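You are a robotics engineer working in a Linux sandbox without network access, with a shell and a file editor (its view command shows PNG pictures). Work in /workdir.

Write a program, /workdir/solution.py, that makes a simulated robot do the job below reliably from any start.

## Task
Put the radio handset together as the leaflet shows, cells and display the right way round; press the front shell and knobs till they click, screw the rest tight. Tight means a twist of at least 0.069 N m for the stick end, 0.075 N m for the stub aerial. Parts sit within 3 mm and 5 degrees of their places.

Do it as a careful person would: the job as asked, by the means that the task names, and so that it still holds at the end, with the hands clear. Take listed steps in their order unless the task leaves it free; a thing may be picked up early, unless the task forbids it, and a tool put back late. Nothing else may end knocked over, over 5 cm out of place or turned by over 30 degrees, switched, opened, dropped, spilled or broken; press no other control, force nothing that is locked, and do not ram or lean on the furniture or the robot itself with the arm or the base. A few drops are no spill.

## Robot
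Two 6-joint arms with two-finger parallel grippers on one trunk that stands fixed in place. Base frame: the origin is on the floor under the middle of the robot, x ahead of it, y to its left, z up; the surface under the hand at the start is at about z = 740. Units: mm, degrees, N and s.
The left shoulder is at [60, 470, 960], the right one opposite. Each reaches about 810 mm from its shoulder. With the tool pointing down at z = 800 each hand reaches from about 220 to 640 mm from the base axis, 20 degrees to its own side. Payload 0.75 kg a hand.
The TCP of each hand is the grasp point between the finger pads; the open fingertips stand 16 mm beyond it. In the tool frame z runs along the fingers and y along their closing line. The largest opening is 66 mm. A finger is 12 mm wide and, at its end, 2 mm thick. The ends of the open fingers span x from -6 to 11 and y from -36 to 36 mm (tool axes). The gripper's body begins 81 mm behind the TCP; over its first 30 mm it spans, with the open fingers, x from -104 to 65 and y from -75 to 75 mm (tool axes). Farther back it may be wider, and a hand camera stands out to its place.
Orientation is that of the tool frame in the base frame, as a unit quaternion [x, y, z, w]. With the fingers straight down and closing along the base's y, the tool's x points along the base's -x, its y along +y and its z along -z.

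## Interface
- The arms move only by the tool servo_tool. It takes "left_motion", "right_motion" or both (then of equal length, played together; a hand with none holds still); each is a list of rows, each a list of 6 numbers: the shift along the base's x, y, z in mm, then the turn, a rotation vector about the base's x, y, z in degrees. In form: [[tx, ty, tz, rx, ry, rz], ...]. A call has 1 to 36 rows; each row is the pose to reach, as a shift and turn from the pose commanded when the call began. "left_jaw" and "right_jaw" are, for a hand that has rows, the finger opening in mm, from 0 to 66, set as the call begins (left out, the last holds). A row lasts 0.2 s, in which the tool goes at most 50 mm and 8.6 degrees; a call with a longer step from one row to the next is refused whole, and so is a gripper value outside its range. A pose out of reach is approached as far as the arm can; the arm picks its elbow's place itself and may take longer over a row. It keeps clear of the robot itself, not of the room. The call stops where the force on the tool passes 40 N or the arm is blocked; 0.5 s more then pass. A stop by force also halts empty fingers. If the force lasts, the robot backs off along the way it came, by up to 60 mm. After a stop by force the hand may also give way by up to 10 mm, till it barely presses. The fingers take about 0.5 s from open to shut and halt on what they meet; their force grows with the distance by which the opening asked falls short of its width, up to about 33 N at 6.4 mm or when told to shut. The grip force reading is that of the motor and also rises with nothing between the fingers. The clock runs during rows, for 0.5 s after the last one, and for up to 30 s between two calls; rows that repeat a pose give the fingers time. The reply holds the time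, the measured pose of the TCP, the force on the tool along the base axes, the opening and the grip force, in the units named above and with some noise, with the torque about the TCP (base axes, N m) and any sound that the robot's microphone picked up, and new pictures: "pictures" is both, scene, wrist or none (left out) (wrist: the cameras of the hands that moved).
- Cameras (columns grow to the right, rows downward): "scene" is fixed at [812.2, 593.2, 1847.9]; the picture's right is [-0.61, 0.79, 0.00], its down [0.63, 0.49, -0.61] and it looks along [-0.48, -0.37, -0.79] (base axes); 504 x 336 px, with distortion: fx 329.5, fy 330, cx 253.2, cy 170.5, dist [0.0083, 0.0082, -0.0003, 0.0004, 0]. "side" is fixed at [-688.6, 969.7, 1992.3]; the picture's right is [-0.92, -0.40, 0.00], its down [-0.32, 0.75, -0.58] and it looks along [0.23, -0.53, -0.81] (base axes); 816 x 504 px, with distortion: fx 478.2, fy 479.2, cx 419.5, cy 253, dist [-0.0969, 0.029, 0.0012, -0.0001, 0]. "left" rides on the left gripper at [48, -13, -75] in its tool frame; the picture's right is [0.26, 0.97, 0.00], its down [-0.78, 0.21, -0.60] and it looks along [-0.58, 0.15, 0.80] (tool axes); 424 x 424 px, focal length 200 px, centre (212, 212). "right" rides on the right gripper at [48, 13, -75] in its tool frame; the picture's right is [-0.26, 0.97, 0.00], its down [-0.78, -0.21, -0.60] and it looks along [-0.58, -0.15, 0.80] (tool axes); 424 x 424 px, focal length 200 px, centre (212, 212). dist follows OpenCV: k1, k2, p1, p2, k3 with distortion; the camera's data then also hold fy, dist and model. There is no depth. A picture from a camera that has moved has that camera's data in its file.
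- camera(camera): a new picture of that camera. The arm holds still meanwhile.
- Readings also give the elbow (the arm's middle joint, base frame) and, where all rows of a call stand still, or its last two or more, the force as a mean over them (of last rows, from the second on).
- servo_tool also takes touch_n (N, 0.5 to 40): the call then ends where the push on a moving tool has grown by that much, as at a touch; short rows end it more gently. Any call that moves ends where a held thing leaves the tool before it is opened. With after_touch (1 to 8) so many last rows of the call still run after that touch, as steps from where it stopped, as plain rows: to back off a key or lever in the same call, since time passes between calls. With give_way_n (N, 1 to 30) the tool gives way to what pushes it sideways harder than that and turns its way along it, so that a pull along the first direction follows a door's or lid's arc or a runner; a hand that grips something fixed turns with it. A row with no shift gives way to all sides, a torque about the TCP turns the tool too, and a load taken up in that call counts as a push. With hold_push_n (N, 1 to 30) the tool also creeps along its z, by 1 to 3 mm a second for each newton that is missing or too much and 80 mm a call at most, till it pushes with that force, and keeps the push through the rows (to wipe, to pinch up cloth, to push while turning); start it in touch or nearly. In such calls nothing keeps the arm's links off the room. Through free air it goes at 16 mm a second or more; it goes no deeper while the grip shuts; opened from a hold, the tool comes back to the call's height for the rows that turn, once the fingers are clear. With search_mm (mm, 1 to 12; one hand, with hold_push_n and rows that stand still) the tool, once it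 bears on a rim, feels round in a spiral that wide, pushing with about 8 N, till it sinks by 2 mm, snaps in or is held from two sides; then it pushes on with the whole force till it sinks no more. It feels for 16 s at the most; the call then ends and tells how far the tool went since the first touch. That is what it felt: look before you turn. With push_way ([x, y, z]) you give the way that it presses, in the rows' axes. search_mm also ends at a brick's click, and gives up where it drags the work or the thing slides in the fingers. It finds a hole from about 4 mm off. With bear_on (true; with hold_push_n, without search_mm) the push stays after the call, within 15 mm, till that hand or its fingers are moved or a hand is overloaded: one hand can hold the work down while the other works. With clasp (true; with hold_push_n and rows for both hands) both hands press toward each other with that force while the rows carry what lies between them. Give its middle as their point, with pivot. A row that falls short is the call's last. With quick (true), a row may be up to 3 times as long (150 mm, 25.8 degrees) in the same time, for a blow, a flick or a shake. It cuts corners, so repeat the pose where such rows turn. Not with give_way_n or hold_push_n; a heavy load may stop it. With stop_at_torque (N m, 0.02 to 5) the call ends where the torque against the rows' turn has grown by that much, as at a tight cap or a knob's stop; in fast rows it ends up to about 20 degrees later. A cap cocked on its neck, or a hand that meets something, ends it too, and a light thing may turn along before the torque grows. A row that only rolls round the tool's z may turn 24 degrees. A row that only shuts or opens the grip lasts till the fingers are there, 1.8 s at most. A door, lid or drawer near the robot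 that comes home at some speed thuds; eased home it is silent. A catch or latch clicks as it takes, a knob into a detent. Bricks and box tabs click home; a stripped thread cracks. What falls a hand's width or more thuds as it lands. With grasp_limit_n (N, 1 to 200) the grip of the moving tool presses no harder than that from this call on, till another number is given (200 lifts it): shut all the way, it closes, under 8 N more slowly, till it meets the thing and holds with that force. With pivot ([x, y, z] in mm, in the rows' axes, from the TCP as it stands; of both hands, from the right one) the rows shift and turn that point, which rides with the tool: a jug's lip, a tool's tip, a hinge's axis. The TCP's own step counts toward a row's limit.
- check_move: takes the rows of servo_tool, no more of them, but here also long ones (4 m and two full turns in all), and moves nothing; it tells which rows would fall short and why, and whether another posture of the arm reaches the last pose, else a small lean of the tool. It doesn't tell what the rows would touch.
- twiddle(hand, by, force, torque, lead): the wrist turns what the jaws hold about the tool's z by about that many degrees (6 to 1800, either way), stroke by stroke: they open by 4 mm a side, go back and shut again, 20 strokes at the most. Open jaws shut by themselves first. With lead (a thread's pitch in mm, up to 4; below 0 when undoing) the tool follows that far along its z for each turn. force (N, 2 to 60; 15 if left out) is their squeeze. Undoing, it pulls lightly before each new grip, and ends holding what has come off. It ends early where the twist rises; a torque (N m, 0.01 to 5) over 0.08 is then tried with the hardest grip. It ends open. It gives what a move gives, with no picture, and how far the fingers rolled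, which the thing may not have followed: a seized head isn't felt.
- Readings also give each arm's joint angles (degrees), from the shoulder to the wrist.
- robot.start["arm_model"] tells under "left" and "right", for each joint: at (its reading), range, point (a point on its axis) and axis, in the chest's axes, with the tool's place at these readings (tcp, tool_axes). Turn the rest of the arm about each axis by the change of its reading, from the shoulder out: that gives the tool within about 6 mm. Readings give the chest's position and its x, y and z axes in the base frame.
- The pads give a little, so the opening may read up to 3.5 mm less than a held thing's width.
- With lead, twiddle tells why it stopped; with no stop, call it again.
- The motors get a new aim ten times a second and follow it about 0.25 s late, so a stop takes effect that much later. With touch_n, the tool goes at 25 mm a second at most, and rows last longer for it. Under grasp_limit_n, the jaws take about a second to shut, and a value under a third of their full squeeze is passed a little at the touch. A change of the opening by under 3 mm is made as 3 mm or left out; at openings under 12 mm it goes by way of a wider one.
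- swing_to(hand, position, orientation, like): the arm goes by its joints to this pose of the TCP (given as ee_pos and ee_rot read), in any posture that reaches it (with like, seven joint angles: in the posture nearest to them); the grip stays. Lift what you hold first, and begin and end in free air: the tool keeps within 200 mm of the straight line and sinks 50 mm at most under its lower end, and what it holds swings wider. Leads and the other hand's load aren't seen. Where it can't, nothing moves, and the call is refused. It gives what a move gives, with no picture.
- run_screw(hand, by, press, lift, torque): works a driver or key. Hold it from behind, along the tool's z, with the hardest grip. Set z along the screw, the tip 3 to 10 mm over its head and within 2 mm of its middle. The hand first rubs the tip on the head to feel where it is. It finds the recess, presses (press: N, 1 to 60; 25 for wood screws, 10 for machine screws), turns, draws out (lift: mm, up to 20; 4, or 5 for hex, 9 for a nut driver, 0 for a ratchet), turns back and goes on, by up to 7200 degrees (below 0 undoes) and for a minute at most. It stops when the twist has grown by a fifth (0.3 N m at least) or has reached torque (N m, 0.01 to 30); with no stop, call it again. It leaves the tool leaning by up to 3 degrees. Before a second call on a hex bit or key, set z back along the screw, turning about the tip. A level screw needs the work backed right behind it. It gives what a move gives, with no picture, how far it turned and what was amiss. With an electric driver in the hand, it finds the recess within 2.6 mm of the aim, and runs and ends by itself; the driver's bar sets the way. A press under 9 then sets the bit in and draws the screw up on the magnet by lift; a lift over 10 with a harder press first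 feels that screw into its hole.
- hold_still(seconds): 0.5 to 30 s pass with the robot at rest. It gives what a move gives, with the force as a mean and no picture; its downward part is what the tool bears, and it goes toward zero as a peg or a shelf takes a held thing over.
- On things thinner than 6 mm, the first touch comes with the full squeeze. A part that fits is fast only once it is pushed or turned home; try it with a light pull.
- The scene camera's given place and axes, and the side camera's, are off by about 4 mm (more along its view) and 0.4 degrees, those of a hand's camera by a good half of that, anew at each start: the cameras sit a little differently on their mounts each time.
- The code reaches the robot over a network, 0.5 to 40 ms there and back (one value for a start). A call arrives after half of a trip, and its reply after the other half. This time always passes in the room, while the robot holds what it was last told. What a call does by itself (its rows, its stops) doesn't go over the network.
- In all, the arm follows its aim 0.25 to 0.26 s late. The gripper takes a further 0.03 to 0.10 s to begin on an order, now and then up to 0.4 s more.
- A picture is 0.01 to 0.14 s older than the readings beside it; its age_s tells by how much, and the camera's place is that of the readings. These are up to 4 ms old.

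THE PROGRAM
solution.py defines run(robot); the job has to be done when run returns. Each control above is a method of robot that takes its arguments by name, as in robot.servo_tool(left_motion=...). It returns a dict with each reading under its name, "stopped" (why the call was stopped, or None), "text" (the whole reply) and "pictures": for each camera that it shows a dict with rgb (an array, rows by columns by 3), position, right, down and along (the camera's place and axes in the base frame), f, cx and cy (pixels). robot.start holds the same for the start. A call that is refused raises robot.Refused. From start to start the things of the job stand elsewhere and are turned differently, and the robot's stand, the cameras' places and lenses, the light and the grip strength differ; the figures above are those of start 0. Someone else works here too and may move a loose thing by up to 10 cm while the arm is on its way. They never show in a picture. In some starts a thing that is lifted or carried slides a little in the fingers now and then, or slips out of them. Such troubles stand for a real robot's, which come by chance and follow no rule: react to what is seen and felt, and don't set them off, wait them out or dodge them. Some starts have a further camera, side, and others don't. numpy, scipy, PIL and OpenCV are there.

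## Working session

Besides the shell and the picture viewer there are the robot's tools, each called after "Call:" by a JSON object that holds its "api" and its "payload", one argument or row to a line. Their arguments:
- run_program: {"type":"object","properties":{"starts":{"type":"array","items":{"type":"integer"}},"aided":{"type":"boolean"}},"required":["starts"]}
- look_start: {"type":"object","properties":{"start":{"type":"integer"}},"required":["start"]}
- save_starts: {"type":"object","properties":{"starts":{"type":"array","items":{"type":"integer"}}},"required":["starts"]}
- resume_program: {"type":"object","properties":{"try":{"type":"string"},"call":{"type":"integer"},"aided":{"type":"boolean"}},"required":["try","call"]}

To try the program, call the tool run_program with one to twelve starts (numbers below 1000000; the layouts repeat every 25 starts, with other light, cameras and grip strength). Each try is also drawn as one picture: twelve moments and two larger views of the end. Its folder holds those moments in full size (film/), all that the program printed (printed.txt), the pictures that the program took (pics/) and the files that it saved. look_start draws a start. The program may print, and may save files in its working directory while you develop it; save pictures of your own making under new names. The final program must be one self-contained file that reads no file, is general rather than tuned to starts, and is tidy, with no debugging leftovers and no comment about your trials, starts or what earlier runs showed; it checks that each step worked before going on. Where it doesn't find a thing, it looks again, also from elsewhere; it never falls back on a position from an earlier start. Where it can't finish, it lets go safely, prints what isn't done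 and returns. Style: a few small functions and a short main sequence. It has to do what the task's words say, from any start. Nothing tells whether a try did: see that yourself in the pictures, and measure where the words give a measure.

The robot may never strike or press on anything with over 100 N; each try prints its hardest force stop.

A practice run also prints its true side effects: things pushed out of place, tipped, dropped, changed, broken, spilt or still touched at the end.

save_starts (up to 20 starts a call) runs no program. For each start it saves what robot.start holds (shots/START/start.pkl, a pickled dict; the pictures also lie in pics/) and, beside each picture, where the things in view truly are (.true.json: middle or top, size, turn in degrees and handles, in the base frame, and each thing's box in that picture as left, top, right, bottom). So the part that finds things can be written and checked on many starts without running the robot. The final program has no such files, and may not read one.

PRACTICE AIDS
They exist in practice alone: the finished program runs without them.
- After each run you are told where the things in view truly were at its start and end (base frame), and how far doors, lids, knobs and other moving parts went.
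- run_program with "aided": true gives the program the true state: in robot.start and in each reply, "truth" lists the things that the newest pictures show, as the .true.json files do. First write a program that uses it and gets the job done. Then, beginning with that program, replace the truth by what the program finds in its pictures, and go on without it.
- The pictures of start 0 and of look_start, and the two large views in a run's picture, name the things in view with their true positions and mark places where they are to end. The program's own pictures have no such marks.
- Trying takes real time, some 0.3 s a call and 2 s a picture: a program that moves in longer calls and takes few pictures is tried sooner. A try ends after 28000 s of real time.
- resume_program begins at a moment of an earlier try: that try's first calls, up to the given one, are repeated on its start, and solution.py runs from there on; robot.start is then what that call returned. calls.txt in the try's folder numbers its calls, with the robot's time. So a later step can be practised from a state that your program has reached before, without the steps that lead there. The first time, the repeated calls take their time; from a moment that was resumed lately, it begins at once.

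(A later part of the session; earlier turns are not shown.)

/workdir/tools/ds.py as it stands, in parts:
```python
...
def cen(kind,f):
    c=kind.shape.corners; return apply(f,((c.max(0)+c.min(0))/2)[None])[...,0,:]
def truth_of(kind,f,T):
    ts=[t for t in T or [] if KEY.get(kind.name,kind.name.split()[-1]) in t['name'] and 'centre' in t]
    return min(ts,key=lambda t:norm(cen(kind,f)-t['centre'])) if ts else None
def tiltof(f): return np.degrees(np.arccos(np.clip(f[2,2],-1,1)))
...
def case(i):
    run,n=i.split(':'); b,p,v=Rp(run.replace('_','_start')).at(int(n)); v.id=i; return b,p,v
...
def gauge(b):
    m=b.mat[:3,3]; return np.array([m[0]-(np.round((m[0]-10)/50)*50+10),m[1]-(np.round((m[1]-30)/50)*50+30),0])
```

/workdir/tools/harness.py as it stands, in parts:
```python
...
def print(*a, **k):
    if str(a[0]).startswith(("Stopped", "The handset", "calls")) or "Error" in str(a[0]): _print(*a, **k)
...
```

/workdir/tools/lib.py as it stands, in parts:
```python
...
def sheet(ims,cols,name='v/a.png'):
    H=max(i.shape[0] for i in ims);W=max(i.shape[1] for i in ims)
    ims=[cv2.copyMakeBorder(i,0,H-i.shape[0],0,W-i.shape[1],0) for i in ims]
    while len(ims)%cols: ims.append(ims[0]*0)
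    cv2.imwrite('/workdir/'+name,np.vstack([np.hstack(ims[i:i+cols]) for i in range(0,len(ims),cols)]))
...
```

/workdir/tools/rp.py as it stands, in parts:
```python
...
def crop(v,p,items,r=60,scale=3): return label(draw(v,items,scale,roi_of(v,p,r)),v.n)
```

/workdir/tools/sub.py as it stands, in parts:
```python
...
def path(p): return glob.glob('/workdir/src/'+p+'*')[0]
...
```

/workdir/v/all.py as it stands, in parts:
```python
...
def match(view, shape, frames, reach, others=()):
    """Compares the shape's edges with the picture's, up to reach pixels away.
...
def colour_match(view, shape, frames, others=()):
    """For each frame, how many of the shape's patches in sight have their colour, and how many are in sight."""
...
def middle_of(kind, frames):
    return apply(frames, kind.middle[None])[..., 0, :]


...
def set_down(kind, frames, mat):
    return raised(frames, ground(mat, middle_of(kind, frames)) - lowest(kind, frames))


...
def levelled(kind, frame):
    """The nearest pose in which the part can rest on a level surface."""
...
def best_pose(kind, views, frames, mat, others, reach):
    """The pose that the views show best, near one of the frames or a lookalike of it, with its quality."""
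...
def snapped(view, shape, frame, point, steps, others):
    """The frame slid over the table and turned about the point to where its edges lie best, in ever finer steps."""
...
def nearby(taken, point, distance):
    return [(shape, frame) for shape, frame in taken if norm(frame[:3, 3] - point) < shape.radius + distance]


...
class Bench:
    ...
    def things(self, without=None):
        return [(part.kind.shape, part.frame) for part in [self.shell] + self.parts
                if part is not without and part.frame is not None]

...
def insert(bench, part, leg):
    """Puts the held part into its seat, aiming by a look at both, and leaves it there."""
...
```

```bash
cd /workdir && cat src/j_handling.py
```

```text
# ---------------------------------------------------------------- handling parts

STROKE, STEPS_PER_PART = 245, 20
TWIST_MARGIN = 0.08  # N m, for the wrist's friction and the noise of its reading


def load_points(part, held):
    return apply(held, np.vstack([part.kind.shape.corners, part.kind.shape.patches[0][::4]]))


def backed_off(tool, distance):
    """The tool moved upward in the plane of its pads."""
    return shifted(tool, distance * unit(Z - tool[2, 1] * tool[:3, 1]))


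def hover(bench, arm, tool):
    """Goes to the lowest pose over the given one from which the wide-open gripper is clear of everything."""
    relief, poses = Relief(bench), raised(tool, np.arange(30, 150, 10))
    gaps = relief.gap(apply(poses, np.vstack([finger_points(WIDE_OPEN), BODY_POINTS])), 3)
    travel(bench, arm, arm.within_reach(poses[np.argmax(gaps > 8)]), relief, opening=WIDE_OPEN)
    if not arm.aim_known:
        arm.swing(raised(arm.tool, 5))


def approach(bench, part):
    """Plans the part's next leg and hovers over it, until a look from there bears the plan out."""
    for _ in range(3):
        leg, before = plan(bench, part), part.frame
        hover(bench, leg.arm, part.frame @ leg.grip)
        part.frame = track(bench, part, leg.arm.look())
        if same_place(part.kind, before, part.frame, 6, 10):
            return leg
    raise Mishap('it does not stay in one place')


def straddle(part, leg):
    """Brings the open fingers down on either side of the part."""
    arm, tool = leg.arm, part.frame @ leg.grip
    top = apply(part.frame, part.kind.shape.corners)[:, 2].max()
    above = backed_off(tool, np.clip(top - apply(tool, FINGERTIP * Z[None])[0, 2], 5, 15) + 5)
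    arm.grip(leg.opening)
    arm.move(above)
    arm.settle(above, 1.8)
    arm.move(tool, pace=5)
    arm.settle(tool, 1.5)


def check_grip(leg):
    if not max(1, leg.width - 4) < leg.arm.opening < leg.width + 1.5:
        raise Mishap(f'the fingers are {leg.arm.opening} mm apart')


def take_hold(part, leg):
    """Shuts the fingers, which centres the part between them."""
    arm = leg.arm
    arm.grip(0)
    miss = step_between(leg.grip, inv(part.frame) @ arm.tool)[:3]
    arm.held = inv(shifted(leg.grip, miss - leg.grip[:3, 1] * dot(miss, leg.grip[:3, 1])))
    arm.taken_at = arm.tool
    check_grip(leg)


def lift(arm, height):
    """Rises in short steps until the arm has taken up the load, so that it cannot wedge it sideways."""
    start = arm.tool
    for _ in range(10):
        risen = arm.tool[2, 3] - start[2, 3]
        if risen > 5:
            return arm.move(backed_off(start, height), pace=5)
        arm.move(backed_off(start, risen + 7), pace=3, learn=0.2 if risen else 0)
    raise Mishap('it does not come up')


def carry(bench, part, arm, tool):
    travel(bench, arm, tool, Relief(bench, part), load_points(part, arm.held))


def withdraw(arm):
    arm.move(backed_off(arm.tool, 15), pace=5, learn=0)
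    arm.move(arm.within_reach(raised(arm.tool, 20)))


def let_go(arm, opening):
    arm.grip(min(opening, WIDE_OPEN))
    arm.held = None
    withdraw(arm)


def put_down(bench, part, leg):
    """Sets the part down on a free spot."""
    arm, tool = leg.arm, leg.target @ inv(leg.arm.held)
    carry(bench, part, arm, raised(tool, 15))
    check_grip(leg)
    arm.move(raised(tool, -0.5), pace=3)
    part.frame = set_down(part.kind, levelled(part.kind, arm.tool @ arm.held), bench.mat)
    part.seated = leg.final
    let_go(arm, leg.opening)
    if part is bench.shell:
        seek_handset(bench)


def sinks_in(arm, home, entry):
    """Lowers the held part into the mouth of its seat, feeling for it where it lands on the rim, and on to the bottom."""
    arm.move(raised(home, entry + 3), pace=4)
    arm.settle(raised(home, entry + 3), 0.7)
    arm.move(raised(home, entry - 4.5), pace=2, learn=0)
    if arm.tool[2, 3] - home[2, 3] > entry - 2.5 and not arm.feel_round(3):
        return False
    if arm.tool[2, 3] - home[2, 3] > 1.5:
        arm.move(raised(arm.tool, home[2, 3] - arm.tool[2, 3] - 1), pace=3, learn=0)
    return arm.tool[2, 3] - home[2, 3] < 5.5


def insert(bench, part, leg):
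    """Puts the held part into its seat, aiming by a look at both, and leaves it there."""
    arm, gripped = leg.arm, leg.arm.held
    part.leg, arm.clicked = leg, False
    carry(bench, part, arm, raised(bench.seat_of(part) @ inv(arm.held), part.entry + 14))
    for _ in range(4):
        check_grip(leg)
        view = arm.look()
        arm.held = track_in_hand(part, view, gripped)
        if part.kind is not FRONT:
            track_handset(bench, view, [(part.kind.shape, view.tool @ arm.held)])
        home = bench.seat_of(part) @ inv(arm.held)
        if sinks_in(arm, home, part.entry):
            part.frame, part.seated = bench.seat_of(part), True
            let_go(arm, leg.opening)
            return check_seat(bench, part)
        arm.move(raised(arm.tool, home[2, 3] - arm.tool[2, 3] + part.entry + 22), pace=4, learn=0)
        arm.swing(arm.tool)
    raise Mishap('it does not go into its seat')


def look_at_seat(bench, part):
    """A view of the handset from over the part's seat."""
    hover(bench, part.leg.arm, raised(bench.seat_of(part) @ part.leg.grip, 25))
    view = part.leg.arm.look()
    track_handset(bench, view, [])
    return view


def check_seat(bench, part):
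    view = look_at_seat(bench, part)
    if not part.fast and shows_seated(bench, part, view) < 1:
        part.seated = False
        raise Mishap('it is not in its seat')


def press_home(part, leg):
    """Pushes harder and harder until the part clicks."""
    arm = leg.arm
    take_hold(part, leg)
    start = arm.tool
    for force in (5, 10, 15, 20, 25, 30, 35, 42):
        with contextlib.suppress(Mishap):
            arm.bear_down(raised(start, arm.tool[2, 3] - start[2, 3] - 0.5), force)
        if arm.clicked:
            return arm.relax()
    raise Mishap('it does not click')


def tighten(arm, torque):
    """Turns on in small steps, and tells whether the twist reaches the torque."""
    for _ in range(12):
        arm.roll(arm.rolled + 2.5)
        if arm.twist > torque:
            return True
    return False


def screw_home(part, leg):
    """Turns the part stroke by stroke under a light push, until the twist is well over what it needs."""
    arm = leg.arm
    start = arm.tool @ about(Z, -arm.rolled - STROKE / 2)
    for _ in range(12):
        arm.relax()
        arm.grip(leg.opening)
        arm.roll(-STROKE / 2)
        arm.settle(shifted(start, (arm.tool - start)[:3, 3] * (1, 1, 0)), 2)
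        take_hold(part, leg)
        arm.bear_down(arm.tool, 6)
        try:
            arm.roll(STROKE / 2, stop_at_torque=0.06)
        except Mishap:
            if tighten(arm, part.torque + TWIST_MARGIN):
                return arm.relax()
    raise Mishap('it does not get tight')


def fasten(bench, part):
    """Presses or screws home a part that sits loose on its seat."""
    hover(bench, part.leg.arm, part.frame @ part.leg.grip)
    straddle(part, part.leg)
    (press_home if part.fixing == PRESS else screw_home)(part, part.leg)
    part.frame, part.fast = raised(part.frame, -part.travel), True
    let_go(part.leg.arm, part.leg.opening)
    check_seat(bench, part)


def move_on(bench, part):
    """Takes a loose part over one leg of its way to its seat."""
    if part.frame is None:
        raise Mishap('it is not in sight')
    if part.kind is STICK_END:
        check_hole(bench, part)
    if part.kind is FRONT and (leg := plan(bench, part)).final:
        part.leg = leg
        look_at_seat(bench, part)
    leg = approach(bench, part)
    straddle(part, leg)
    take_hold(part, leg)
    lift(leg.arm, 20)
    check_grip(leg)
    (insert if leg.final and part is not bench.shell else put_down)(bench, part, leg)


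# ---------------------------------------------------------------- the job

def free_hands(bench, part):
    """Lets go of the part, after taking it back to where it came from if it is off the ground."""
    for arm in bench.arms:
        if arm.held is not None:
            if arm.opening > 1 and not part.seated and norm(step_between(arm.tool, arm.taken_at)[:3]) > 5:
                carry(bench, part, arm, raised(arm.taken_at, 15))
                arm.move(arm.taken_at, pace=3)
            if not part.seated:
                part.frame = arm.tool @ arm.held
            arm.relax()
            let_go(arm, arm.opening + 8)
        elif arm.tool[2, 3] < MAT_TOP + 80:
            withdraw(arm)


def recover(bench, part):
    """After a mishap, frees the hands and finds the handset and the part again."""
    free_hands(bench, part)
    seek_handset(bench)
    if part is not bench.shell:
        (check_seat if part.seated else seek)(bench, part)
    part.in_doubt = False


def is_done(part):
    return part.seated and (part.fast or part.fixing == SET)


def at_hand(part):
    return part.frame is None or min(norm((part.frame[:3, 3] - shoulder(side))[:2]) for side in SIGNS) < 700


def work_on(bench, parts, until):
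    """Works on the first of the parts that has not got so far until all have, starting afresh after each mishap."""
    while part := next((part for part in parts if part.in_doubt or not until(part)), None):
        part.steps += 1
        if part.steps > STEPS_PER_PART:
            with contextlib.suppress(Mishap):
                free_hands(bench, part)
            raise Mishap(f'gave up on the {part.kind.name}')
        try:
            (recover if part.in_doubt else fasten if part.seated else move_on)(bench, part)
        except Mishap as mishap:
            print(f'{part.kind.name}: {mishap}'.split(';')[0])
            part.in_doubt, part.mishaps = True, part.mishaps + 1


def run(robot):
    bench = Bench(robot)
    inner = [part for part in bench.parts if part.fixing == SET]
    try:
        views = survey(bench)
        get_bearings(bench, views)
        take_stock(bench, views)
        work_on(bench, bench.parts, until=at_hand)
        work_on(bench, [bench.shell] + inner, until=is_done)
        look_over(bench, inner)
        work_on(bench, bench.parts, until=is_done)
        print('The handset is put together.')
    except Mishap as mishap:
        print(f'Stopped: {mishap}. Not done:', ', '.join(part.kind.name for part in bench.parts if not is_done(part)))
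    for arm in bench.arms:
        with contextlib.suppress(Mishap):
            park(bench, arm)
```

```bash
cd /workdir && cat tools/harness.py tools/hooks.py tools/build.py tools/rp.py tools/ds.py tools/lib.py tools/s.sh tools/sub.py
```

```text
# ================================================================ DEV HARNESS
import os, pickle, sys, time, traceback, json, copyreg
np.set_printoptions(linewidth=200, suppress=True, precision=1)
CFG = json.load(open('/workdir/v/cfg.json'))
KINDS = {k.name: k for k in CLEAREST_FIRST + [BACK]}
LOG = open('log.txt', 'w'); DEV = dict(n=0, views=[], calls=[], stack=[], part=None, t0=time.time())
_print = print
def print(*a, **k):
    if str(a[0]).startswith(("Stopped", "The handset", "calls")) or "Error" in str(a[0]): _print(*a, **k)
def say(*a): _print(f"[{DEV['n']}]", *a, file=LOG, flush=True)
class Rec:
    def __init__(s, r): s.r = r; s.start = r.start; s.Refused = r.Refused
    def __getattr__(s, n):
        def f(**k):
            x = getattr(s.r, n)(**k); DEV['n'] += 1
            DEV['calls'].append((DEV['n'], n, '/'.join(DEV['stack']), k, {q: y for q, y in x.items() if q not in ('pictures',)}))
            if x.get('truth'): DEV['truth'] = x['truth']
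            if x.get('stopped'): say('   STOP', x['stopped'][:150])
            for q in x:
                if 'sound' in q or 'hear' in q: say('   SOUND', q, x[q])
            return x
        return f
def state(b):
    return dict(arms=[{k: v for k, v in vars(a).items() if k not in ('robot', 'reply', 'other')} for a in b.arms],
                parts=[{k: (tuple(v._replace(arm=None)) if k == 'leg' and v else v) for k, v in vars(p).items() if k not in ('kind', 'seat', 'entry', 'fixing', 'torque', 'travel')} for p in [b.shell] + b.parts], mat=b.mat)
def restore(b, s):
    for a, d in zip(b.arms, s['arms']): vars(a).update(d)
    for p, d in zip([b.shell] + b.parts, s['parts']):
        vars(p).update(d)
        if p.leg: p.leg = Leg(*p.leg)._replace(arm=b.left)
        if 'fast' not in d: p.fast = p.seated and p.fixing != SET
    b.mat = s['mat']
def brief(f): return f"{f[:3,3]} tilt {np.degrees(np.arccos(np.clip(f[2,2],-1,1))):.0f}"
def versus(part, frame):
    key = {'front shell': 'front', 'potentiometer': 'potent', 'stick end': 'stick end', 'back shell': 'back', 'radio module': 'radio'}.get(part.kind.name, part.kind.name.split()[-1])
    c = part.kind.shape.corners; cen = apply(frame, ((c.max(0) + c.min(0)) / 2)[None])[0]
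    ts = [t for t in DEV.get('truth', []) if key in t['name'] and 'centre' in t]
    if not ts: return ''
    t = min(ts, key=lambda t: norm(cen - t['centre'])); return f"truth err {cen - t['centre']} tilt {t['tilt']} yaw {t['yaw']}"
def hook(name, before=None, after=None):
    f = globals()[name]
    def g(*a, **k):
        DEV['stack'].append(name)
        try:
            if before: before(*a, **k)
            r = f(*a, **k)
            if after: after(r, *a, **k)
            return r
        except Mishap as e:
            if not getattr(e, 'told', 0): e.told = 1; say('MISHAP', '/'.join(DEV['stack']), e)
            raise
        finally: DEV['stack'].pop()
    globals()[name] = g
_look = Arm.look
def look(a, *r, **k):
    v = _look(a, *r, **k); b = DEV['bench']
    DEV['views'].append(dict(n=DEV['n'], tag='/'.join(DEV['stack']), arm=a.name, joints=v.joints, opening=v.opening, shade=v.shade, png=cv2.imencode('.png', v.rgb)[1],
        part=([b.shell] + b.parts).index(DEV['part']) if DEV['part'] else -1, state=pickle.loads(pickle.dumps(state(b))), truth=DEV.get('truth'), held=a.held))
    return v
Arm.look = look
_move = Arm.move
def move(a, target, *r, **k):
    try: _move(a, target, *r, **k)
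    finally: say('    move', DEV['stack'][-1:], step_between(target, a.tool), 'F', a.reply[a.name + '_contact_force'], 'w', a.opening)
Arm.move = move
class Done(Exception): pass
def checkpoint(b, part):
    DEV['part'] = part; i = ([b.shell] + b.parts).index(part)
    os.makedirs('ck', exist_ok=True); pickle.dump(state(b), open(f"ck/{DEV['n']}.pkl", 'wb'))
    if DEV.get('bd') is not b.backdrop: DEV['bd'] = b.backdrop; np.savez_compressed('ck/backdrop', b.backdrop)
    say(f"== part {i} {part.kind.name} real {time.time() - DEV['t0']:.0f}s cpu {time.process_time():.0f}s")
    if i > CFG.get('last', 99): raise Done
exec(open('/workdir/tools/hooks.py').read())
_run, _init = run, Bench.__init__
def init(b, robot):
    _init(b, robot); DEV['bench'] = b
    if CFG.get('resume'):
        d, n = CFG['resume']; restore(b, pickle.load(open(f'/workdir/runs/{d}/ck/{n}.pkl', 'rb'))); DEV['n'] = n
        b.backdrop = np.load(f'/workdir/runs/{d}/ck/backdrop.npz')['arr_0']
        for name in ('survey', 'get_bearings', 'take_stock'):
            def once(*a, name=name, f=globals()[name]): globals()[name] = f
            globals()[name] = once
Bench.__init__ = init
def run(robot):
    try: _run(Rec(robot))
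    except Done: pass
    except Exception: say(traceback.format_exc()); print(traceback.format_exc().strip().split("\n")[-1][:150])
    pickle.dump((DEV['views'], DEV['calls']), open('rec.pkl', 'wb'))
    say('END'); print(f"calls {DEV['n']} real {time.time() - DEV['t0']:.0f}s cpu {time.process_time():.0f}s")
for n_ in ('survey','get_bearings','look_around','travel','put_down','check_hole','insert','sinks_in','let_go','approach','straddle','take_hold','lift','check_seat','free_hands','seek_handset','press_home','screw_home','hover','park'): hook(n_)
hook('take_stock', after=lambda r,b,v: say('stock', b.mat[:3,3], [p.kind.name for p in b.parts if p.frame is None]))
hook('move_on', before=checkpoint); hook('fasten', before=checkpoint); hook('recover', before=checkpoint)
hook('seek', before=lambda b,p: say('SEEK'), after=lambda r,b,p: say('  found', brief(p.frame), p.seated, versus(p,p.frame)))
hook('plan', after=lambda L,b,p: say(f' plan {L.arm.name} cost {L.cost:.1f} final {L.final} w {L.width} open {L.opening} tilt {tilt(p.frame@L.grip):.0f}/{tilt(L.target@L.grip):.0f} from', brief(p.frame), 'to', brief(L.target)))
hook('track', after=lambda r,b,p,v: say('  track', brief(r), 'moved', step_between(p.frame,r), 'q %.2f'%quality([v],p.kind.shape,r[None],nearby(b.things(p),r[:3,3],80))[0], versus(p,r)))
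def _hb(b,*a): DEV['before']=b.shell.frame
hook('track_handset', before=_hb, after=lambda r,b,*a: say('  handset moved', step_between(DEV['before'],b.shell.frame)))
hook('track_in_hand', after=lambda r,p,v,h: say('  in hand moved', step_between(h,r)))
hook('sinks_in', after=lambda r,a,h,e: say('  sinks', r, step_between(h,a.tool)))
hook('shows_seated', after=lambda r,b,p,v: say('  shows seated', r, versus(p,p.frame)))
hook('tighten', after=lambda r,a,t: say('  tighten', r, a.twist, versus(DEV['part'],DEV['part'].frame)))
_bd,_roll=Arm.bear_down,Arm.roll
def bear_down(a,t,f):
    try: _bd(a,t,f)
    finally: say('    press',f,step_between(a.taken_at,a.tool)[:3],a.reply[a.name+'_contact_force'])
def roll(a,t,**k):
    try: _roll(a,t,**k)
    finally: say('    roll %.0f'%t,a.tool[:3,3],'T',a.twist,versus(DEV['part'],DEV['part'].frame))
Arm.bear_down,Arm.roll=bear_down,roll
hook('look_over', after=lambda r,b,ps: say('INSPECT doubts', [p.kind.name for p in ps if p.in_doubt]))
hook('seat_votes', after=lambda r,b,ps,v: say('  votes', r))
hook('look_at_seat')
_fr=Arm.feel_round
def feel_round(a,w):
    t=a.tool
    try: return _fr(a,w)
    finally: say('    FEEL', step_between(t,a.tool), a.reply[a.name+'_contact_force'], str(a.reply['stopped'])[28:120])
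Arm.feel_round=feel_round
if CFG.get('force_miss'):
    _si=sinks_in; _rng=np.random.default_rng(1)
    def sinks_in(a,h,e):
        if DEV.get('missed') is not DEV['part']:
            DEV['missed']=DEV['part']; t=_rng.random()*6.28; o=2*np.array([np.cos(t),np.sin(t),0]); say('  forced', o); h=shifted(h,o)
        return _si(a,h,e)
"""build.py [last=N] [resume=run:call] | final"""
import glob,sys,json
s=''.join(open(f).read() for f in sorted(glob.glob('/workdir/src/*.py')))
cfg={}
for a in sys.argv[1:]:
    if '=' in a:
        k,v=a.split('='); cfg[k]=[glob.glob('/workdir/runs/'+v.split(':')[0]+'*')[0].split('/')[-1],int(v.split(':')[1])] if k=='resume' else json.loads(v)
json.dump(cfg,open('/workdir/v/cfg.json','w'))
open('/workdir/solution.py','w').write(s if 'final' in sys.argv else s+open('/workdir/tools/harness.py').read())
from lib import *
class Rp:
    def __init__(s,run):
        s.dir=[d for d in sorted(glob.glob(f'/workdir/runs/{run}*'))][0] if '_' not in run else '/workdir/runs/'+run
        s.V,s.calls=pickle.load(open(s.dir+'/rec.pkl','rb'))
    def at(s,n):
        r=[v for v in s.V if v['n']>=n][0]; return s.get(r)
    def get(s,r):
        b=Bench.__new__(Bench); b.arms=b.right,b.left=[Arm.__new__(Arm) for _ in 'ab']; b.shell,b.parts=Part(BACK,UPRIGHT,0),leaflet(); st=r['state']
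        for a,d in zip(b.arms,st['arms']): vars(a).update(d)
        for p,d in zip([b.shell]+b.parts,st['parts']): vars(p).update(d)
        b.mat=st['mat']; b.doubted=[]
        for p in b.parts: p.leg=p.leg and Leg(*p.leg)._replace(arm=b.left)
        if not hasattr(s,'bd'): f=s.dir+'/ck/backdrop.npz'; s.bd=np.load(f)['arr_0'] if os.path.exists(f) else None
        b.backdrop=s.bd
        v=View(b.arms[r['arm']=='left'],cv2.imdecode(r['png'],1),r.get('shade',.8)); v.n=r['n']; v.tag=r['tag']; v.held=r['held']; v.truth=r['truth']
        return b,([b.shell]+b.parts)[r['part']],v
    def all(s,tag=''):
        for r in s.V:
            if tag in r['tag'] and r['part']>=0: yield s.get(r)
def crop(v,p,items,r=60,scale=3): return label(draw(v,items,scale,roi_of(v,p,r)),v.n)
from rp import *
KEY={'front shell':'front','potentiometer':'potent','stick end':'stick end','back shell':'back','radio module':'radio'}
def cen(kind,f):
    c=kind.shape.corners; return apply(f,((c.max(0)+c.min(0))/2)[None])[...,0,:]
def truth_of(kind,f,T):
    ts=[t for t in T or [] if KEY.get(kind.name,kind.name.split()[-1]) in t['name'] and 'centre' in t]
    return min(ts,key=lambda t:norm(cen(kind,f)-t['centre'])) if ts else None
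def tiltof(f): return np.degrees(np.arccos(np.clip(f[2,2],-1,1)))
def runs(pat=('021','023','024','026','028','029','03','04','05')):
    return [d.split('/')[-2] for d in sorted(glob.glob('/workdir/runs/*/rec.pkl')) if d.split('/')[-2].startswith(tuple(pat))]
def cases(tag,pat=None):
    for run in (runs(pat) if pat else runs()):
        R=Rp(run)
        for r in R.V:
            if r['tag'].split('/')[-1]==tag and r['part']>=0 and r['truth']:
                b,p,v=R.get(r); v.run=run[:3]+'_'+run[9:]; v.id=f'{v.run}:{v.n}'; yield b,p,v
def case(i):
    run,n=i.split(':'); b,p,v=Rp(run.replace('_','_start')).at(int(n)); v.id=i; return b,p,v
def pmap(f,items):
    import multiprocessing as mp
    global _F,_I; _F,_I=f,items
    with mp.Pool(2) as P: return P.map(_call,range(len(items)),4)
def _call(i): return _F(_I[i])
def ids(tag,pat=None): return [(run,k) for run in (runs(pat) if pat else runs()) for k,r in enumerate(RP(run).V) if r['tag'].split('/')[-1]==tag and r['part']>=0 and r['truth']]
_R={}
def RP(run):
    if run not in _R:
        _R[run]=Rp(run); _R[run].calls=None
        for r in _R[run].V: r['png']=r['png'] if r['tag'].split('/')[-1]!='survey' or r['part']<0 else None
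    return _R[run]
def get(i):
    run,k=i; b,p,v=RP(run).get(RP(run).V[k]); v.run=run[:3]+'_'+run[9:]; v.id=f'{v.run}:{v.n}'; return b,p,v
def gauge(b):
    m=b.mat[:3,3]; return np.array([m[0]-(np.round((m[0]-10)/50)*50+10),m[1]-(np.round((m[1]-30)/50)*50+30),0])
import os; os.environ['OPENBLAS_NUM_THREADS']='1'
import glob,pickle,sys,time
exec(compile(''.join(open(f).read() for f in sorted(glob.glob('/workdir/src/*.py'))),'/workdir/v/all.py','exec'))
open('/workdir/v/all.py','w').write(''.join(open(f).read() for f in sorted(glob.glob('/workdir/src/*.py'))))
np.set_printoptions(linewidth=220,suppress=True,precision=2)
def draw(view,items,scale=3,roi=None,others=()):
    """items: (shape,frame[,colour])"""
    im=view.rgb[...,::-1]; x0,y0,x1,y1=roi if roi is not None else (0,0,424,424)
    M=np.array([[scale,0,(-x0+.5)*scale-.5],[0,scale,(-y0+.5)*scale-.5]])
    im=cv2.warpAffine(np.ascontiguousarray(im),M,(int((x1-x0)*scale),int((y1-y0)*scale)),flags=cv2.INTER_CUBIC)
    for it in items:
        which,index,border,origin,lever,tangent,middle=outline(view,it[0],it[1][None],others) if it[0] is not FINGER else fo(view,it[1])
        for u in view.pixels(origin+lever)[0]@M[:,:2].T+M[:,2]:
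            if abs(u).max()<1e4: cv2.circle(im,tuple((u*16).astype(int)),10,it[2] if len(it)>2 else (255,255,0),-1,cv2.LINE_AA,4)
    return im
def fo(view,f):
    p=apply(f,FINGER.points); return 0,0,0,p,p*0,0,0
def roi_of(view,p,r):
    u,d=view.pixels(np.array(p,float)); return (u[0]-r,u[1]-r,u[0]+r,u[1]+r)
def sheet(ims,cols,name='v/a.png'):
    H=max(i.shape[0] for i in ims);W=max(i.shape[1] for i in ims)
    ims=[cv2.copyMakeBorder(i,0,H-i.shape[0],0,W-i.shape[1],0) for i in ims]
    while len(ims)%cols: ims.append(ims[0]*0)
    cv2.imwrite('/workdir/'+name,np.vstack([np.hstack(ims[i:i+cols]) for i in range(0,len(ims),cols)]))
def label(im,t): cv2.putText(im,str(t),(2,12),0,.45,(0,255,255),1); return im
class Stub:
    def __init__(s,start): s.start=start
def load(path,tags=None):
    L=pickle.load(open('/workdir/runs/'+path+'/log.pkl','rb')); T=None
    if isinstance(L,tuple): L,T=L
    first=[r for r in L if 'left_ee_pos' in r][0]
    arms=[Arm(Stub(first),h) for h in('right','left')]; V=[]
    for i,r in enumerate(L):
        if r.get('pictures') and 'hand' in r and 'left_ee_pos' in r and r['hand'] in r['pictures']:
            a=arms[r['hand']=='left']; a.read(r); v=View(a,r['pictures'][r['hand']]['rgb']); v.tag=r.get('tag',''); v.i=i; v.truth=r.get('truth'); V.append(v)
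    if T is None:
        T=[]
        for r in L:
            for t in r.get('truth') or []:
                if 'centre' in t and not any(u['name']==t['name'] and norm(np.subtract(u['centre'],t['centre']))<5 for u in T): T.append(t)
    return arms,V,T
def setup(arms,V):
    S=[v for v in V if v.tag=='survey']
    for a in arms: balance_white(a,S)
    for v in S: v.develop()
    mat=find_mat(S); mat=pose((np.round((mat[0,3]-10)/50)*50+10,np.round((mat[1,3]-30)/50)*50+30,754))
    for a in arms:
        calibrate(a,[v for v in S if v.arm is a],mat,(70,50,35,24,16,10,6,4,3,2,2,2))
        if len(V)>len(S): calibrate(a,[v for v in V if v.arm is a and v.tag in('survey','back') and not v.develop()],mat,(3,2,2,2))
    for v in V: v.develop()
    return mat
def section(B,frame,axis,span,us,zs,s=12,shape=None,gain=1,gamma=.8):
    """edges running along axis (0:x,1:y) over span; picture of (other axis, z)"""
    U=np.arange(*us,2/s); Zs=np.arange(zs[1],zs[0],-2/s); acc=0;ws=0
    G=np.dstack(np.meshgrid(U,Zs))
    for v in B:
        t=cv2.GaussianBlur(tones(v.rgb),(0,0),.4); gx=cv2.Sobel(t,-1,1,0)/8; gy=cv2.Sobel(t,-1,0,1)/8; a=0;m=0;ls=np.linspace(*span,7)
        for l in ls:
            P=np.zeros(G.shape[:2]+(3,)); P[...,axis]=l; P[...,1-axis]=G[...,0]; P[...,2]=G[...,1]
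            Pw=apply(frame,P.reshape(-1,3)).reshape(P.shape); u,d=v.pixels(Pw); n=unit(v.pixels(Pw+frame[:3,axis])[0]-u)[...,::-1]*(1,-1); u=u.astype(np.float32)
            a=a+(cv2.remap(gx,u,None,1)*n[...,:1]+cv2.remap(gy,u,None,1)*n[...,1:])/7
            m=m+cv2.resize(v.shows(Pw[::10,::10],margin=2).astype(np.float32),P.shape[1::-1])/7
        w=(m>.99)*np.minimum(1,100/d)**3; acc=acc+np.tanh(norm(a)*6)*w; ws=ws+w
    e=acc/(ws+.3); im=(np.clip(e/np.percentile(e,99.8)*gain,0,1)**1.6*255).astype(np.uint8); im=cv2.applyColorMap(cv2.resize(im,None,fx=2,fy=2),cv2.COLORMAP_INFERNO)
    for u in range(int(np.ceil(us[0]/5)*5),int(us[1]),5): x=int((u-us[0])*s); cv2.line(im,(x,0),(x,6),(255,255,0)); cv2.putText(im,str(u),(x-8,18),0,.38,(255,255,0),1)
    for z in range(int(np.ceil(zs[0]/5)*5),int(zs[1]),5): y=int((zs[1]-z)*s); cv2.putText(im,str(z),(0,y+4),0,.38,(255,255,0),1); im[y,::6]=(255,255,0)
    return im
def cal23():
    arms,V,T=load('012_start23'); mat,E=pickle.load(open('/workdir/v/cal23.pkl','rb'))
    for a,e in zip(arms,E): a.errors=e; balance_white(a,[v for v in V if v.tag=='survey'])
    for v in V: v.develop()
    return arms,V,T,mat

def calibrated(name):
    arms,V,T=load(name); f='/workdir/runs/'+name+'/cal.pkl'
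    if os.path.exists(f):
        mat,E=pickle.load(open(f,'rb'))
        for a,(e,w) in zip(arms,E): a.errors,a.white_balance=e,w
        for v in V: v.develop()
    else: mat=setup(arms,V); pickle.dump((mat,[(a.errors,a.white_balance) for a in arms]),open(f,'wb'))
    return arms,V,T,mat
ALL=[f'011_start{s}' for s in range(100,112)]
def more23(arms):
    L=pickle.load(open('/workdir/runs/008_start23/log.pkl','rb')); L=L[0] if isinstance(L,tuple) else L; V=[]
    for r in L:
        for h,p in (r.get('pictures') or {}).items():
            if h in('left','right') and 'left_ee_pos' in r:
                a=arms[h=='left']; a.read(r); v=View(a,p['rgb']); v.tag=r.get('tag',''); V.append(v)
    return V
def ortho(v,frame,xs,ys,z,s=5):
    G=np.dstack(np.meshgrid(np.arange(xs[0],xs[1],1/s),np.arange(ys[1],ys[0],-1/s))); P=apply(frame,np.dstack([G,G[...,:1]*0+z]).reshape(-1,3)).reshape(G.shape[:2]+(3,))
    im=cv2.remap(np.ascontiguousarray(v.rgb[...,::-1]),v.pixels(P)[0].astype(np.float32),None,cv2.INTER_CUBIC)
    for x in range(int(np.ceil(xs[0]/10)*10),int(xs[1]),10): u=int((x-xs[0])*s); im[::10,u]=(255,0,255); cv2.putText(im,str(x),(u-8,10),0,.35,(255,0,255))
    for y in range(int(np.ceil(ys[0]/10)*10),int(ys[1]),10): u=int((ys[1]-y)*s); im[u,::10]=(255,0,255); cv2.putText(im,str(y),(0,u+4),0,.35,(255,0,255))
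    return im
awk -v a=$2 -v b=$3 '{n=substr($1,2)+0} n>=a && n<=b' /workdir/runs/${1/_/_start}/log.txt | grep -vE "${5:-^$}" | sed "s/  */ /g; s/move \['\([a-z_]*\)'\]/\1/" | cut -c1-${4:-130}
import glob,re
def path(p): return glob.glob('/workdir/src/'+p+'*')[0]
def sub(p,a,b,c=1):
    p=path(p); s=open(p).read(); assert a in s,a; open(p,'w').write(s.replace(a,b) if c==0 else s.replace(a,b,c))
def fn(p,name,new):
    """replace top-level def/class or method `name` (with its indentation) by new text"""
    p=path(p); s=open(p).read()
    m=re.search(r'^( *)(def|class) '+name+r'\b.*\n(?:\1 .*\n|\n)*',s,re.M); assert m,name
    old=m.group(0); tail=old[len(old.rstrip('\n')):]
    open(p,'w').write(s[:m.start()]+(new.strip('\n')+tail if new else '')+s[m.end():])
```

```bash
cd /workdir && tools/s.sh 034_309 395 450 200 | head -70; df -h /workdir | tail -1; du -sh runs
```

```text
[395] sinks_in [-1.1 -0.5 -0.3 -0.2 0.2 -0.3] F [1.6, -0.1, 1.5] w 12.9
[396] sinks_in [-1.3 -0.5 -0.4 -0.2 0.2 0. ] F [-2.4, 0.1, 1.0] w 12.9
[397] sinks_in [-1.1 -0.5 -0.4 -0.2 0.2 0. ] F [-5.0, -0.5, 1.3] w 12.9
[398] sinks_in [ 1.3 -0.4 0.9 -0.1 -0.2 0. ] F [-3.7, 0.2, 1.6] w 12.9
[399] sinks_in [ 0.4 0.1 1.6 0. -0.2 0. ] F [0.2, 1.4, 6.2] w 12.9
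[399] sinks True [ 1.7 -0.2 0.6 -0.1 -0.4 0. ]
[401] let_go [ 0.5 -0.1 -0.6 -0. -0. -0. ] F [-0.2, -0.8, -3.3] w 23.8
[402] let_go [ 0.1 0.2 -1.4 -0. 0.1 0. ] F [0.2, -0.3, -3.2] w 23.8
[404] handset moved [ 1.4 -0.1 0. -0.1 -0.1 -0.5]
[404] shows seated 1 truth err [ 2.8 1.6 -1.3] tilt 0 yaw -76.0
[404] == part 8 white toggle real 882s cpu 87s
[404] plan right cost 22.7 final False w 14.0 open 24.0 tilt 9/10 from [ 614.9 -418.3 744.9] tilt 1 to [393.8 50.6 740. ] tilt 0
[406] MISHAP move_on/approach/track it is not where it was
[406] == part 8 white toggle real 886s cpu 88s
[407] free_hands [ 0.1 0.3 -3.1 0.1 0. 0.2] F [-0.3, 0.0, -2.8] w 65.5
[408] free_hands [-0.6 0.1 -2.3 -0.1 0. -0. ] F [-1.2, -0.6, -2.3] w 65.5
[409] free_hands [ 0. 0.8 -0.4 0.1 -0. 0.1] F [1.0, 0.1, -2.4] w 65.5
[410] free_hands [-1. -0.1 0.2 -0. 0.1 -0. ] F [-0.3, 0.6, -2.0] w 65.5
[412] handset moved [ 0.7 0.1 0.1 0.1 -0. -0. ]
[412] SEEK
[422] found [ 617.2 -422.1 739.6] tilt 0 False truth err [ 1.3 -2.2 -0.7] tilt 0 yaw -121.0
[422] == part 8 white toggle real 907s cpu 90s
[422] plan right cost 23.1 final False w 14.0 open 24.0 tilt 10/10 from [ 617.2 -422.1 739.6] tilt 0 to [393.8 50.6 740. ] tilt 0
[424] MISHAP move_on/approach/track it is not where it was
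[424] == part 8 white toggle real 911s cpu 90s
[425] free_hands [-0.7 -1.6 -1.6 0.1 -0. -0.3] F [1.7, 0.6, -1.8] w 65.5
[426] free_hands [-1.2 -0. -1.9 -0. 0.1 0.1] F [-0.9, 0.4, -1.7] w 65.5
[428] handset moved [-0.2 -0.3 -0. 0.1 -0. -0. ]
[428] SEEK
/dev/vda        252G  5.0G   77G   7% /
3.4G	runs
```

```bash
cd /workdir/tools && cat > /tmp/a.py <<'E'
import sys; sys.path.insert(0,'/workdir/tools')
from ds import *
ims=[]
for i in ['034_309:406','034_309:424','034_319:290','034_319:309','034_307:257','034_307:277','034_305:499','034_307:573','034_308:590','034_309:277','034_309:52']:
    b,p,v=case(i)
    kind,middle=p.kind,middle_of(p.kind,p.frame)
    others=nearby(b.things(p),middle,kind.shape.radius+40)
    frames=np.array([snapped(v,kind.shape,f,middle,(1,.35),others) for f in (p.frame,set_down(kind,levelled(kind,p.frame),b.mat))])
    f,g=best_pose(kind,[v],frames,b.mat,others,5)
    t=truth_of(kind,p.frame,v.truth)
    e=sum(match(v,kind.shape,f[None],2,others)[2] for _ in [0]); c=colour_match(v,kind.shape,f[None],others)
    print(i,kind.name,'%.2f'%g,e,c,'prior err',cen(kind,p.frame)-t['centre']-gauge(b),'fit err',cen(kind,f)-t['centre']-gauge(b),t['tilt'],tiltof(p.frame))
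    ims.append(crop(v,middle,[(kind.shape,p.frame,(0,0,255)),(kind.shape,f,(0,255,0))],60,3))
sheet(ims,4)
E
python /tmp/a.py
```

```text
034_309:406 white toggle 0.41 [[116.4  172.43]] [[10.6 35. ]] prior err [-4.98  1.58  4.55] fit err [-0.43 -5.77 -0.29] 0 1.314813695333915
034_309:424 white toggle 0.39 [[107.05 175.65]] [[10.42 34.  ]] prior err [-2.54 -2.8  -0.74] fit err [-0.34 -6.02 -0.28] 0 0.17483013941039943
034_319:290 white toggle 0.44 [[107.94 181.23]] [[13.42 35.  ]] prior err [-0.63  0.81 -0.01] fit err [-4.54 -2.57 -0.37] 0 0.013475857109328443
034_319:309 white toggle 0.43 [[114.89 190.8 ]] [[12.86 35.  ]] prior err [-1.7  -2.09 -0.99] fit err [-4.7  -2.75 -0.38] 0 0.24505818769527213
034_307:257 white toggle 0.44 [[103.92 165.8 ]] [[12.92 34.  ]] prior err [-0.15  0.23 -0.1 ] fit err [-1.41 -2.39  5.33] 0 0.02597603411336131
034_307:277 white toggle 0.43 [[101.3  161.81]] [[12.28 34.  ]] prior err [-0.36  0.53  0.1 ] fit err [-1.36 -2.15  4.95] 0 0.11791247111434087
034_305:499 knob 0.00 [[-6.52 92.82]] [[ 8.03 24.  ]] prior err [-40.72  51.5    0.55] fit err [-31.81  52.35   0.15] 0 0.024290120239645087
034_307:573 knob 0.00 [[-9.95 96.05]] [[ 7.56 19.  ]] prior err [-30.18  81.28   0.15] fit err [-28.32  76.52   0.15] 0 1.2074182697257333e-06
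034_308:590 knob 0.13 [[ 3.58 94.68]] [[ 8.15 13.  ]] prior err [-45.92 -22.35   4.92] fit err [-52.37 -14.99   0.15] 0 6.699920521860266
034_309:277 yellow toggle 0.00 [[-17.07 201.59]] [[ 0. 37.]] prior err [-20.19 -28.38  16.51] fit err [-28.32 -34.09  16.64] 90 0.0313173049085254
034_309:52 blue gimbal 0.44 [[165.36 385.49]] [[37.86 77.  ]] prior err [-5.2  -6.94  0.98] fit err [-4.09 -6.09 -0.69] 0 2.053263337658436
```

View /workdir/v/a.png

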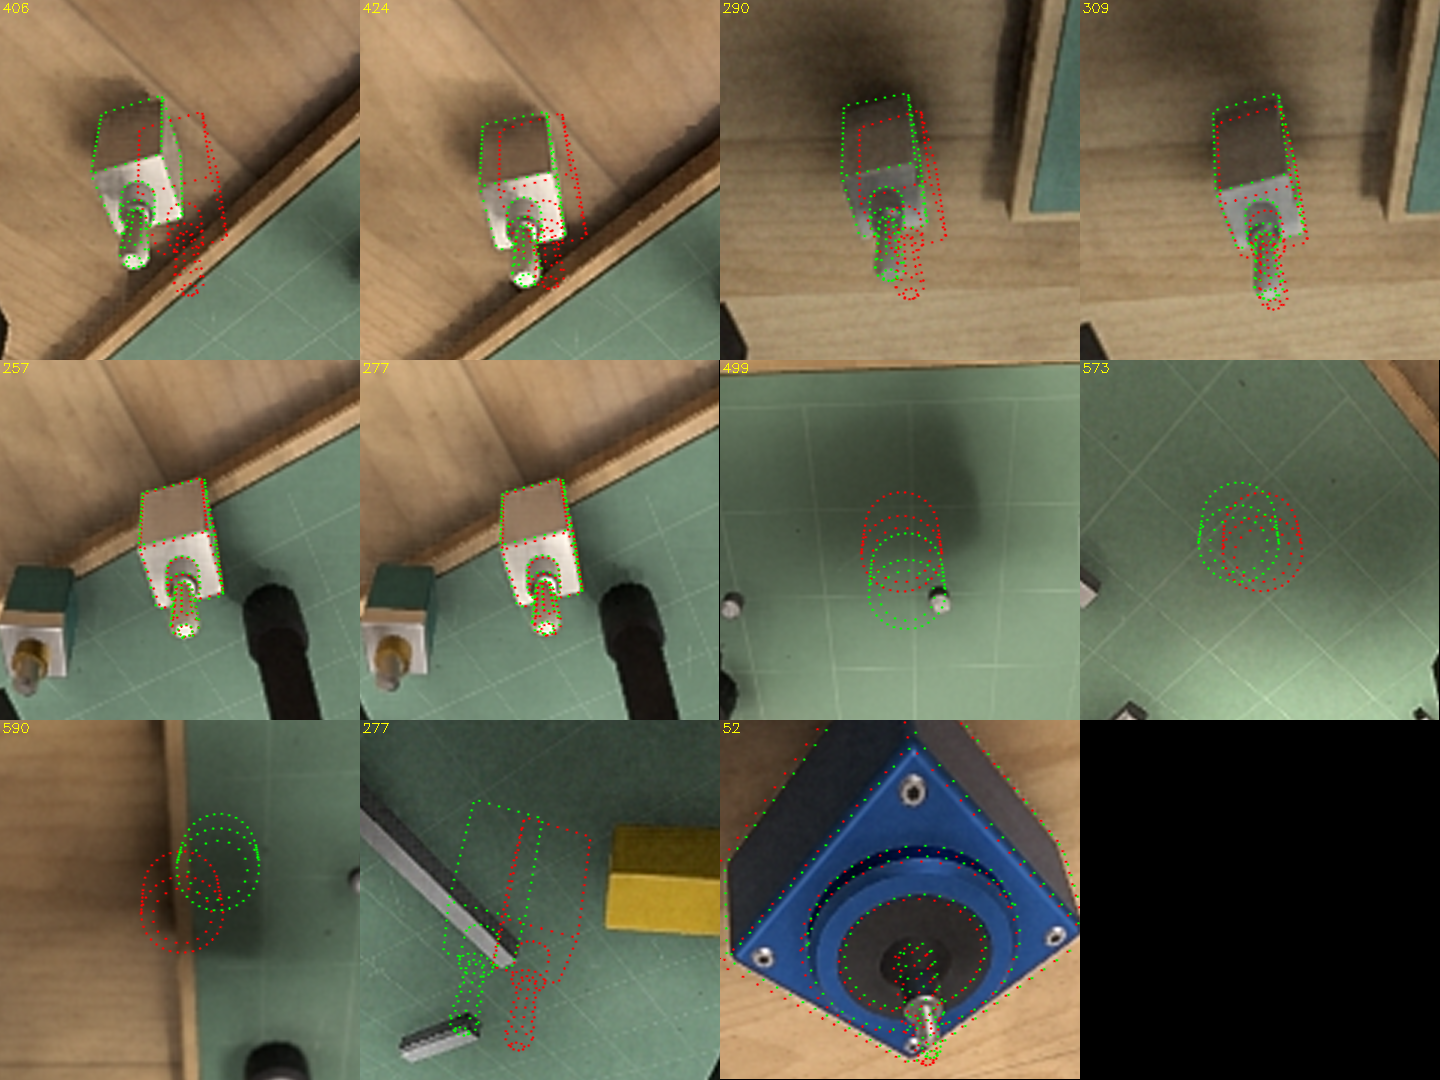

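```bash
cd /workdir/tools && cat trk.py; cat inh.py; ls ../runs | cut -c1-3 | sort | uniq -c | tr '\n' ' '
```

```text
from ds import *
def one(i):
    b,p,v=get(i); k=p.kind
    if k is BACK: return None
    t=truth_of(k,p.frame,v.truth)
    if not t: return None
    c=t['centre']+gauge(b); e0=cen(k,p.frame)-c; v.shade=SH
    try: f=track(b,p,v); out=(cen(k,f)-c,tiltof(f),quality([v],k.shape,f[None],nearby(b.things(p),f[:3,3],80))[0])
    except Mishap: out=(e0*np.nan,0,0)
    return v.id,k.name,e0,t['tilt'],tiltof(p.frame),out
SH=float(sys.argv[1])
R=[r for r in pmap(one,ids('approach',sys.argv[2:])) if r]
E=[]
for id,k,e0,tt,tp,(e,tl,q) in R:
    there=norm(e0)<15
    if there: E.append([e0,e])
    if not there and q or there and (not norm(e)<2.8 or abs(tl-tt)>10 and k!='cell' or q<.55): print(id,k[:10],'prior %.1f tilt %d/%d/%d'%(norm(e0),tp,tl,tt),'err',e.round(1),'q %.2f'%q)
E=np.array(E); print(len(E),'rms',np.sqrt(np.nanmean(norm(E)**2,0)),'median',np.nanmedian(norm(E),0))
from ds import *
def contrast(view,shape,frame,frames,others=()):
    _, index, _, origin, lever, tangent, _ = outline(view, shape, frame[None], others)
    along = view.pixels(origin + lever + tangent)[0] - view.pixels(origin + lever)[0]
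    evenly = np.searchsorted(np.cumsum(norm(along)), np.linspace(0, 0.999, 300) * norm(along).sum())
    across = unit(along[evenly, ::-1] * (1, -1))
    pixels = view.pixels(apply(frames, shape.points[index[evenly]]))[0]
    return np.tanh(norm(view.sample(pixels + across) - view.sample(pixels - across)) / 0.4).mean(-1)
def grid(part,view,held,w,polish):
    G=np.array(list(itertools.product(np.arange(-5,5.1,.5),(-.6,0,.6),np.arange(-3,10.1,.5),[0],(-4,-2,0,2,4),[0])))
    H=pose(PINCH+G[:,:3],G[:,3:])@pose(-PINCH)@held
    s=contrast(view,part.kind.shape,view.tool@held,view.tool@H)
    cost=(G[:,0]/2)**2+(G[:,1]/.6)**2+(G[:,4]/2)**2+np.minimum((G[:,2]/1.2)**2,4+((G[:,2]-4)/3)**2)
    out=[]
    for ww in w:
        h=H[(s-ww*cost).argmax()]; out.append(h)
        if polish:
            turn, frame = view.tool[:3, :3], view.tool @ h
            lever = np.radians(np.cross(turn.T, frame[:3, 3] - apply(view.tool, PINCH[None])[0]).T)
            moves = np.block([[turn, lever], [np.zeros((3, 3)), turn]]) * (.6,.5,.6,.5,1.5,.5)
            out.append(inv(view.tool)@fit([view], part.kind.shape, frame[None], inv(moves @ moves.T), (3, 2, 2))[0][0])
    return out
def one(i):
    b,p,v=get(i); k=p.kind; R=RP(i[0]).V
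    if R[i[1]-1]['tag'].endswith('insert') or v.held is None: return
    t=truth_of(k,v.tool@v.held,v.truth)
    if not t: return
    v.shade=.8; H=[v.held,track_in_hand(p,v,v.held)]+grid(p,v,v.held,(.003,.008,.016),1)
    return v.id,k.name,np.array([(cen(k,v.tool@h)-t['centre']-gauge(b)) for h in H]),v.tool[:3,:3]
R=[r for r in pmap(one,ids('insert',sys.argv[1:])) if r]; A=[]
for run in sorted({r[0].split(':')[0] for r in R}):
    S=[r for r in R if r[0].split(':')[0]==run]; m=np.median([r[2][4] for r in S],0)
    for id,k,e,T in S:
        e=(e-m)@T; A.append(e)
        if abs(e[1:,2]).max()>2.2 or norm(e[1:,:2]).max()>2: print(id,k[:8].ljust(8),' | '.join('%4.1f %4.1f'%(x[0],x[2]) for x in e))
A=np.array(A); print(len(A)); print(np.sqrt((A**2).mean(0)).T); print(np.median(abs(A),0).T*1.48)
      1 003       1 004       1 005       1 006       1 007       1 008       1 009       1 010      12 011       1 012       1 013       1 014       1 015       1 016       1 017       1 018       1 019       1 020       4 021       1 022       1 023       1 024       1 025       1 026       1 027       1 028       1 029       8 030       1 031       2 032       2 033      12 034 
```

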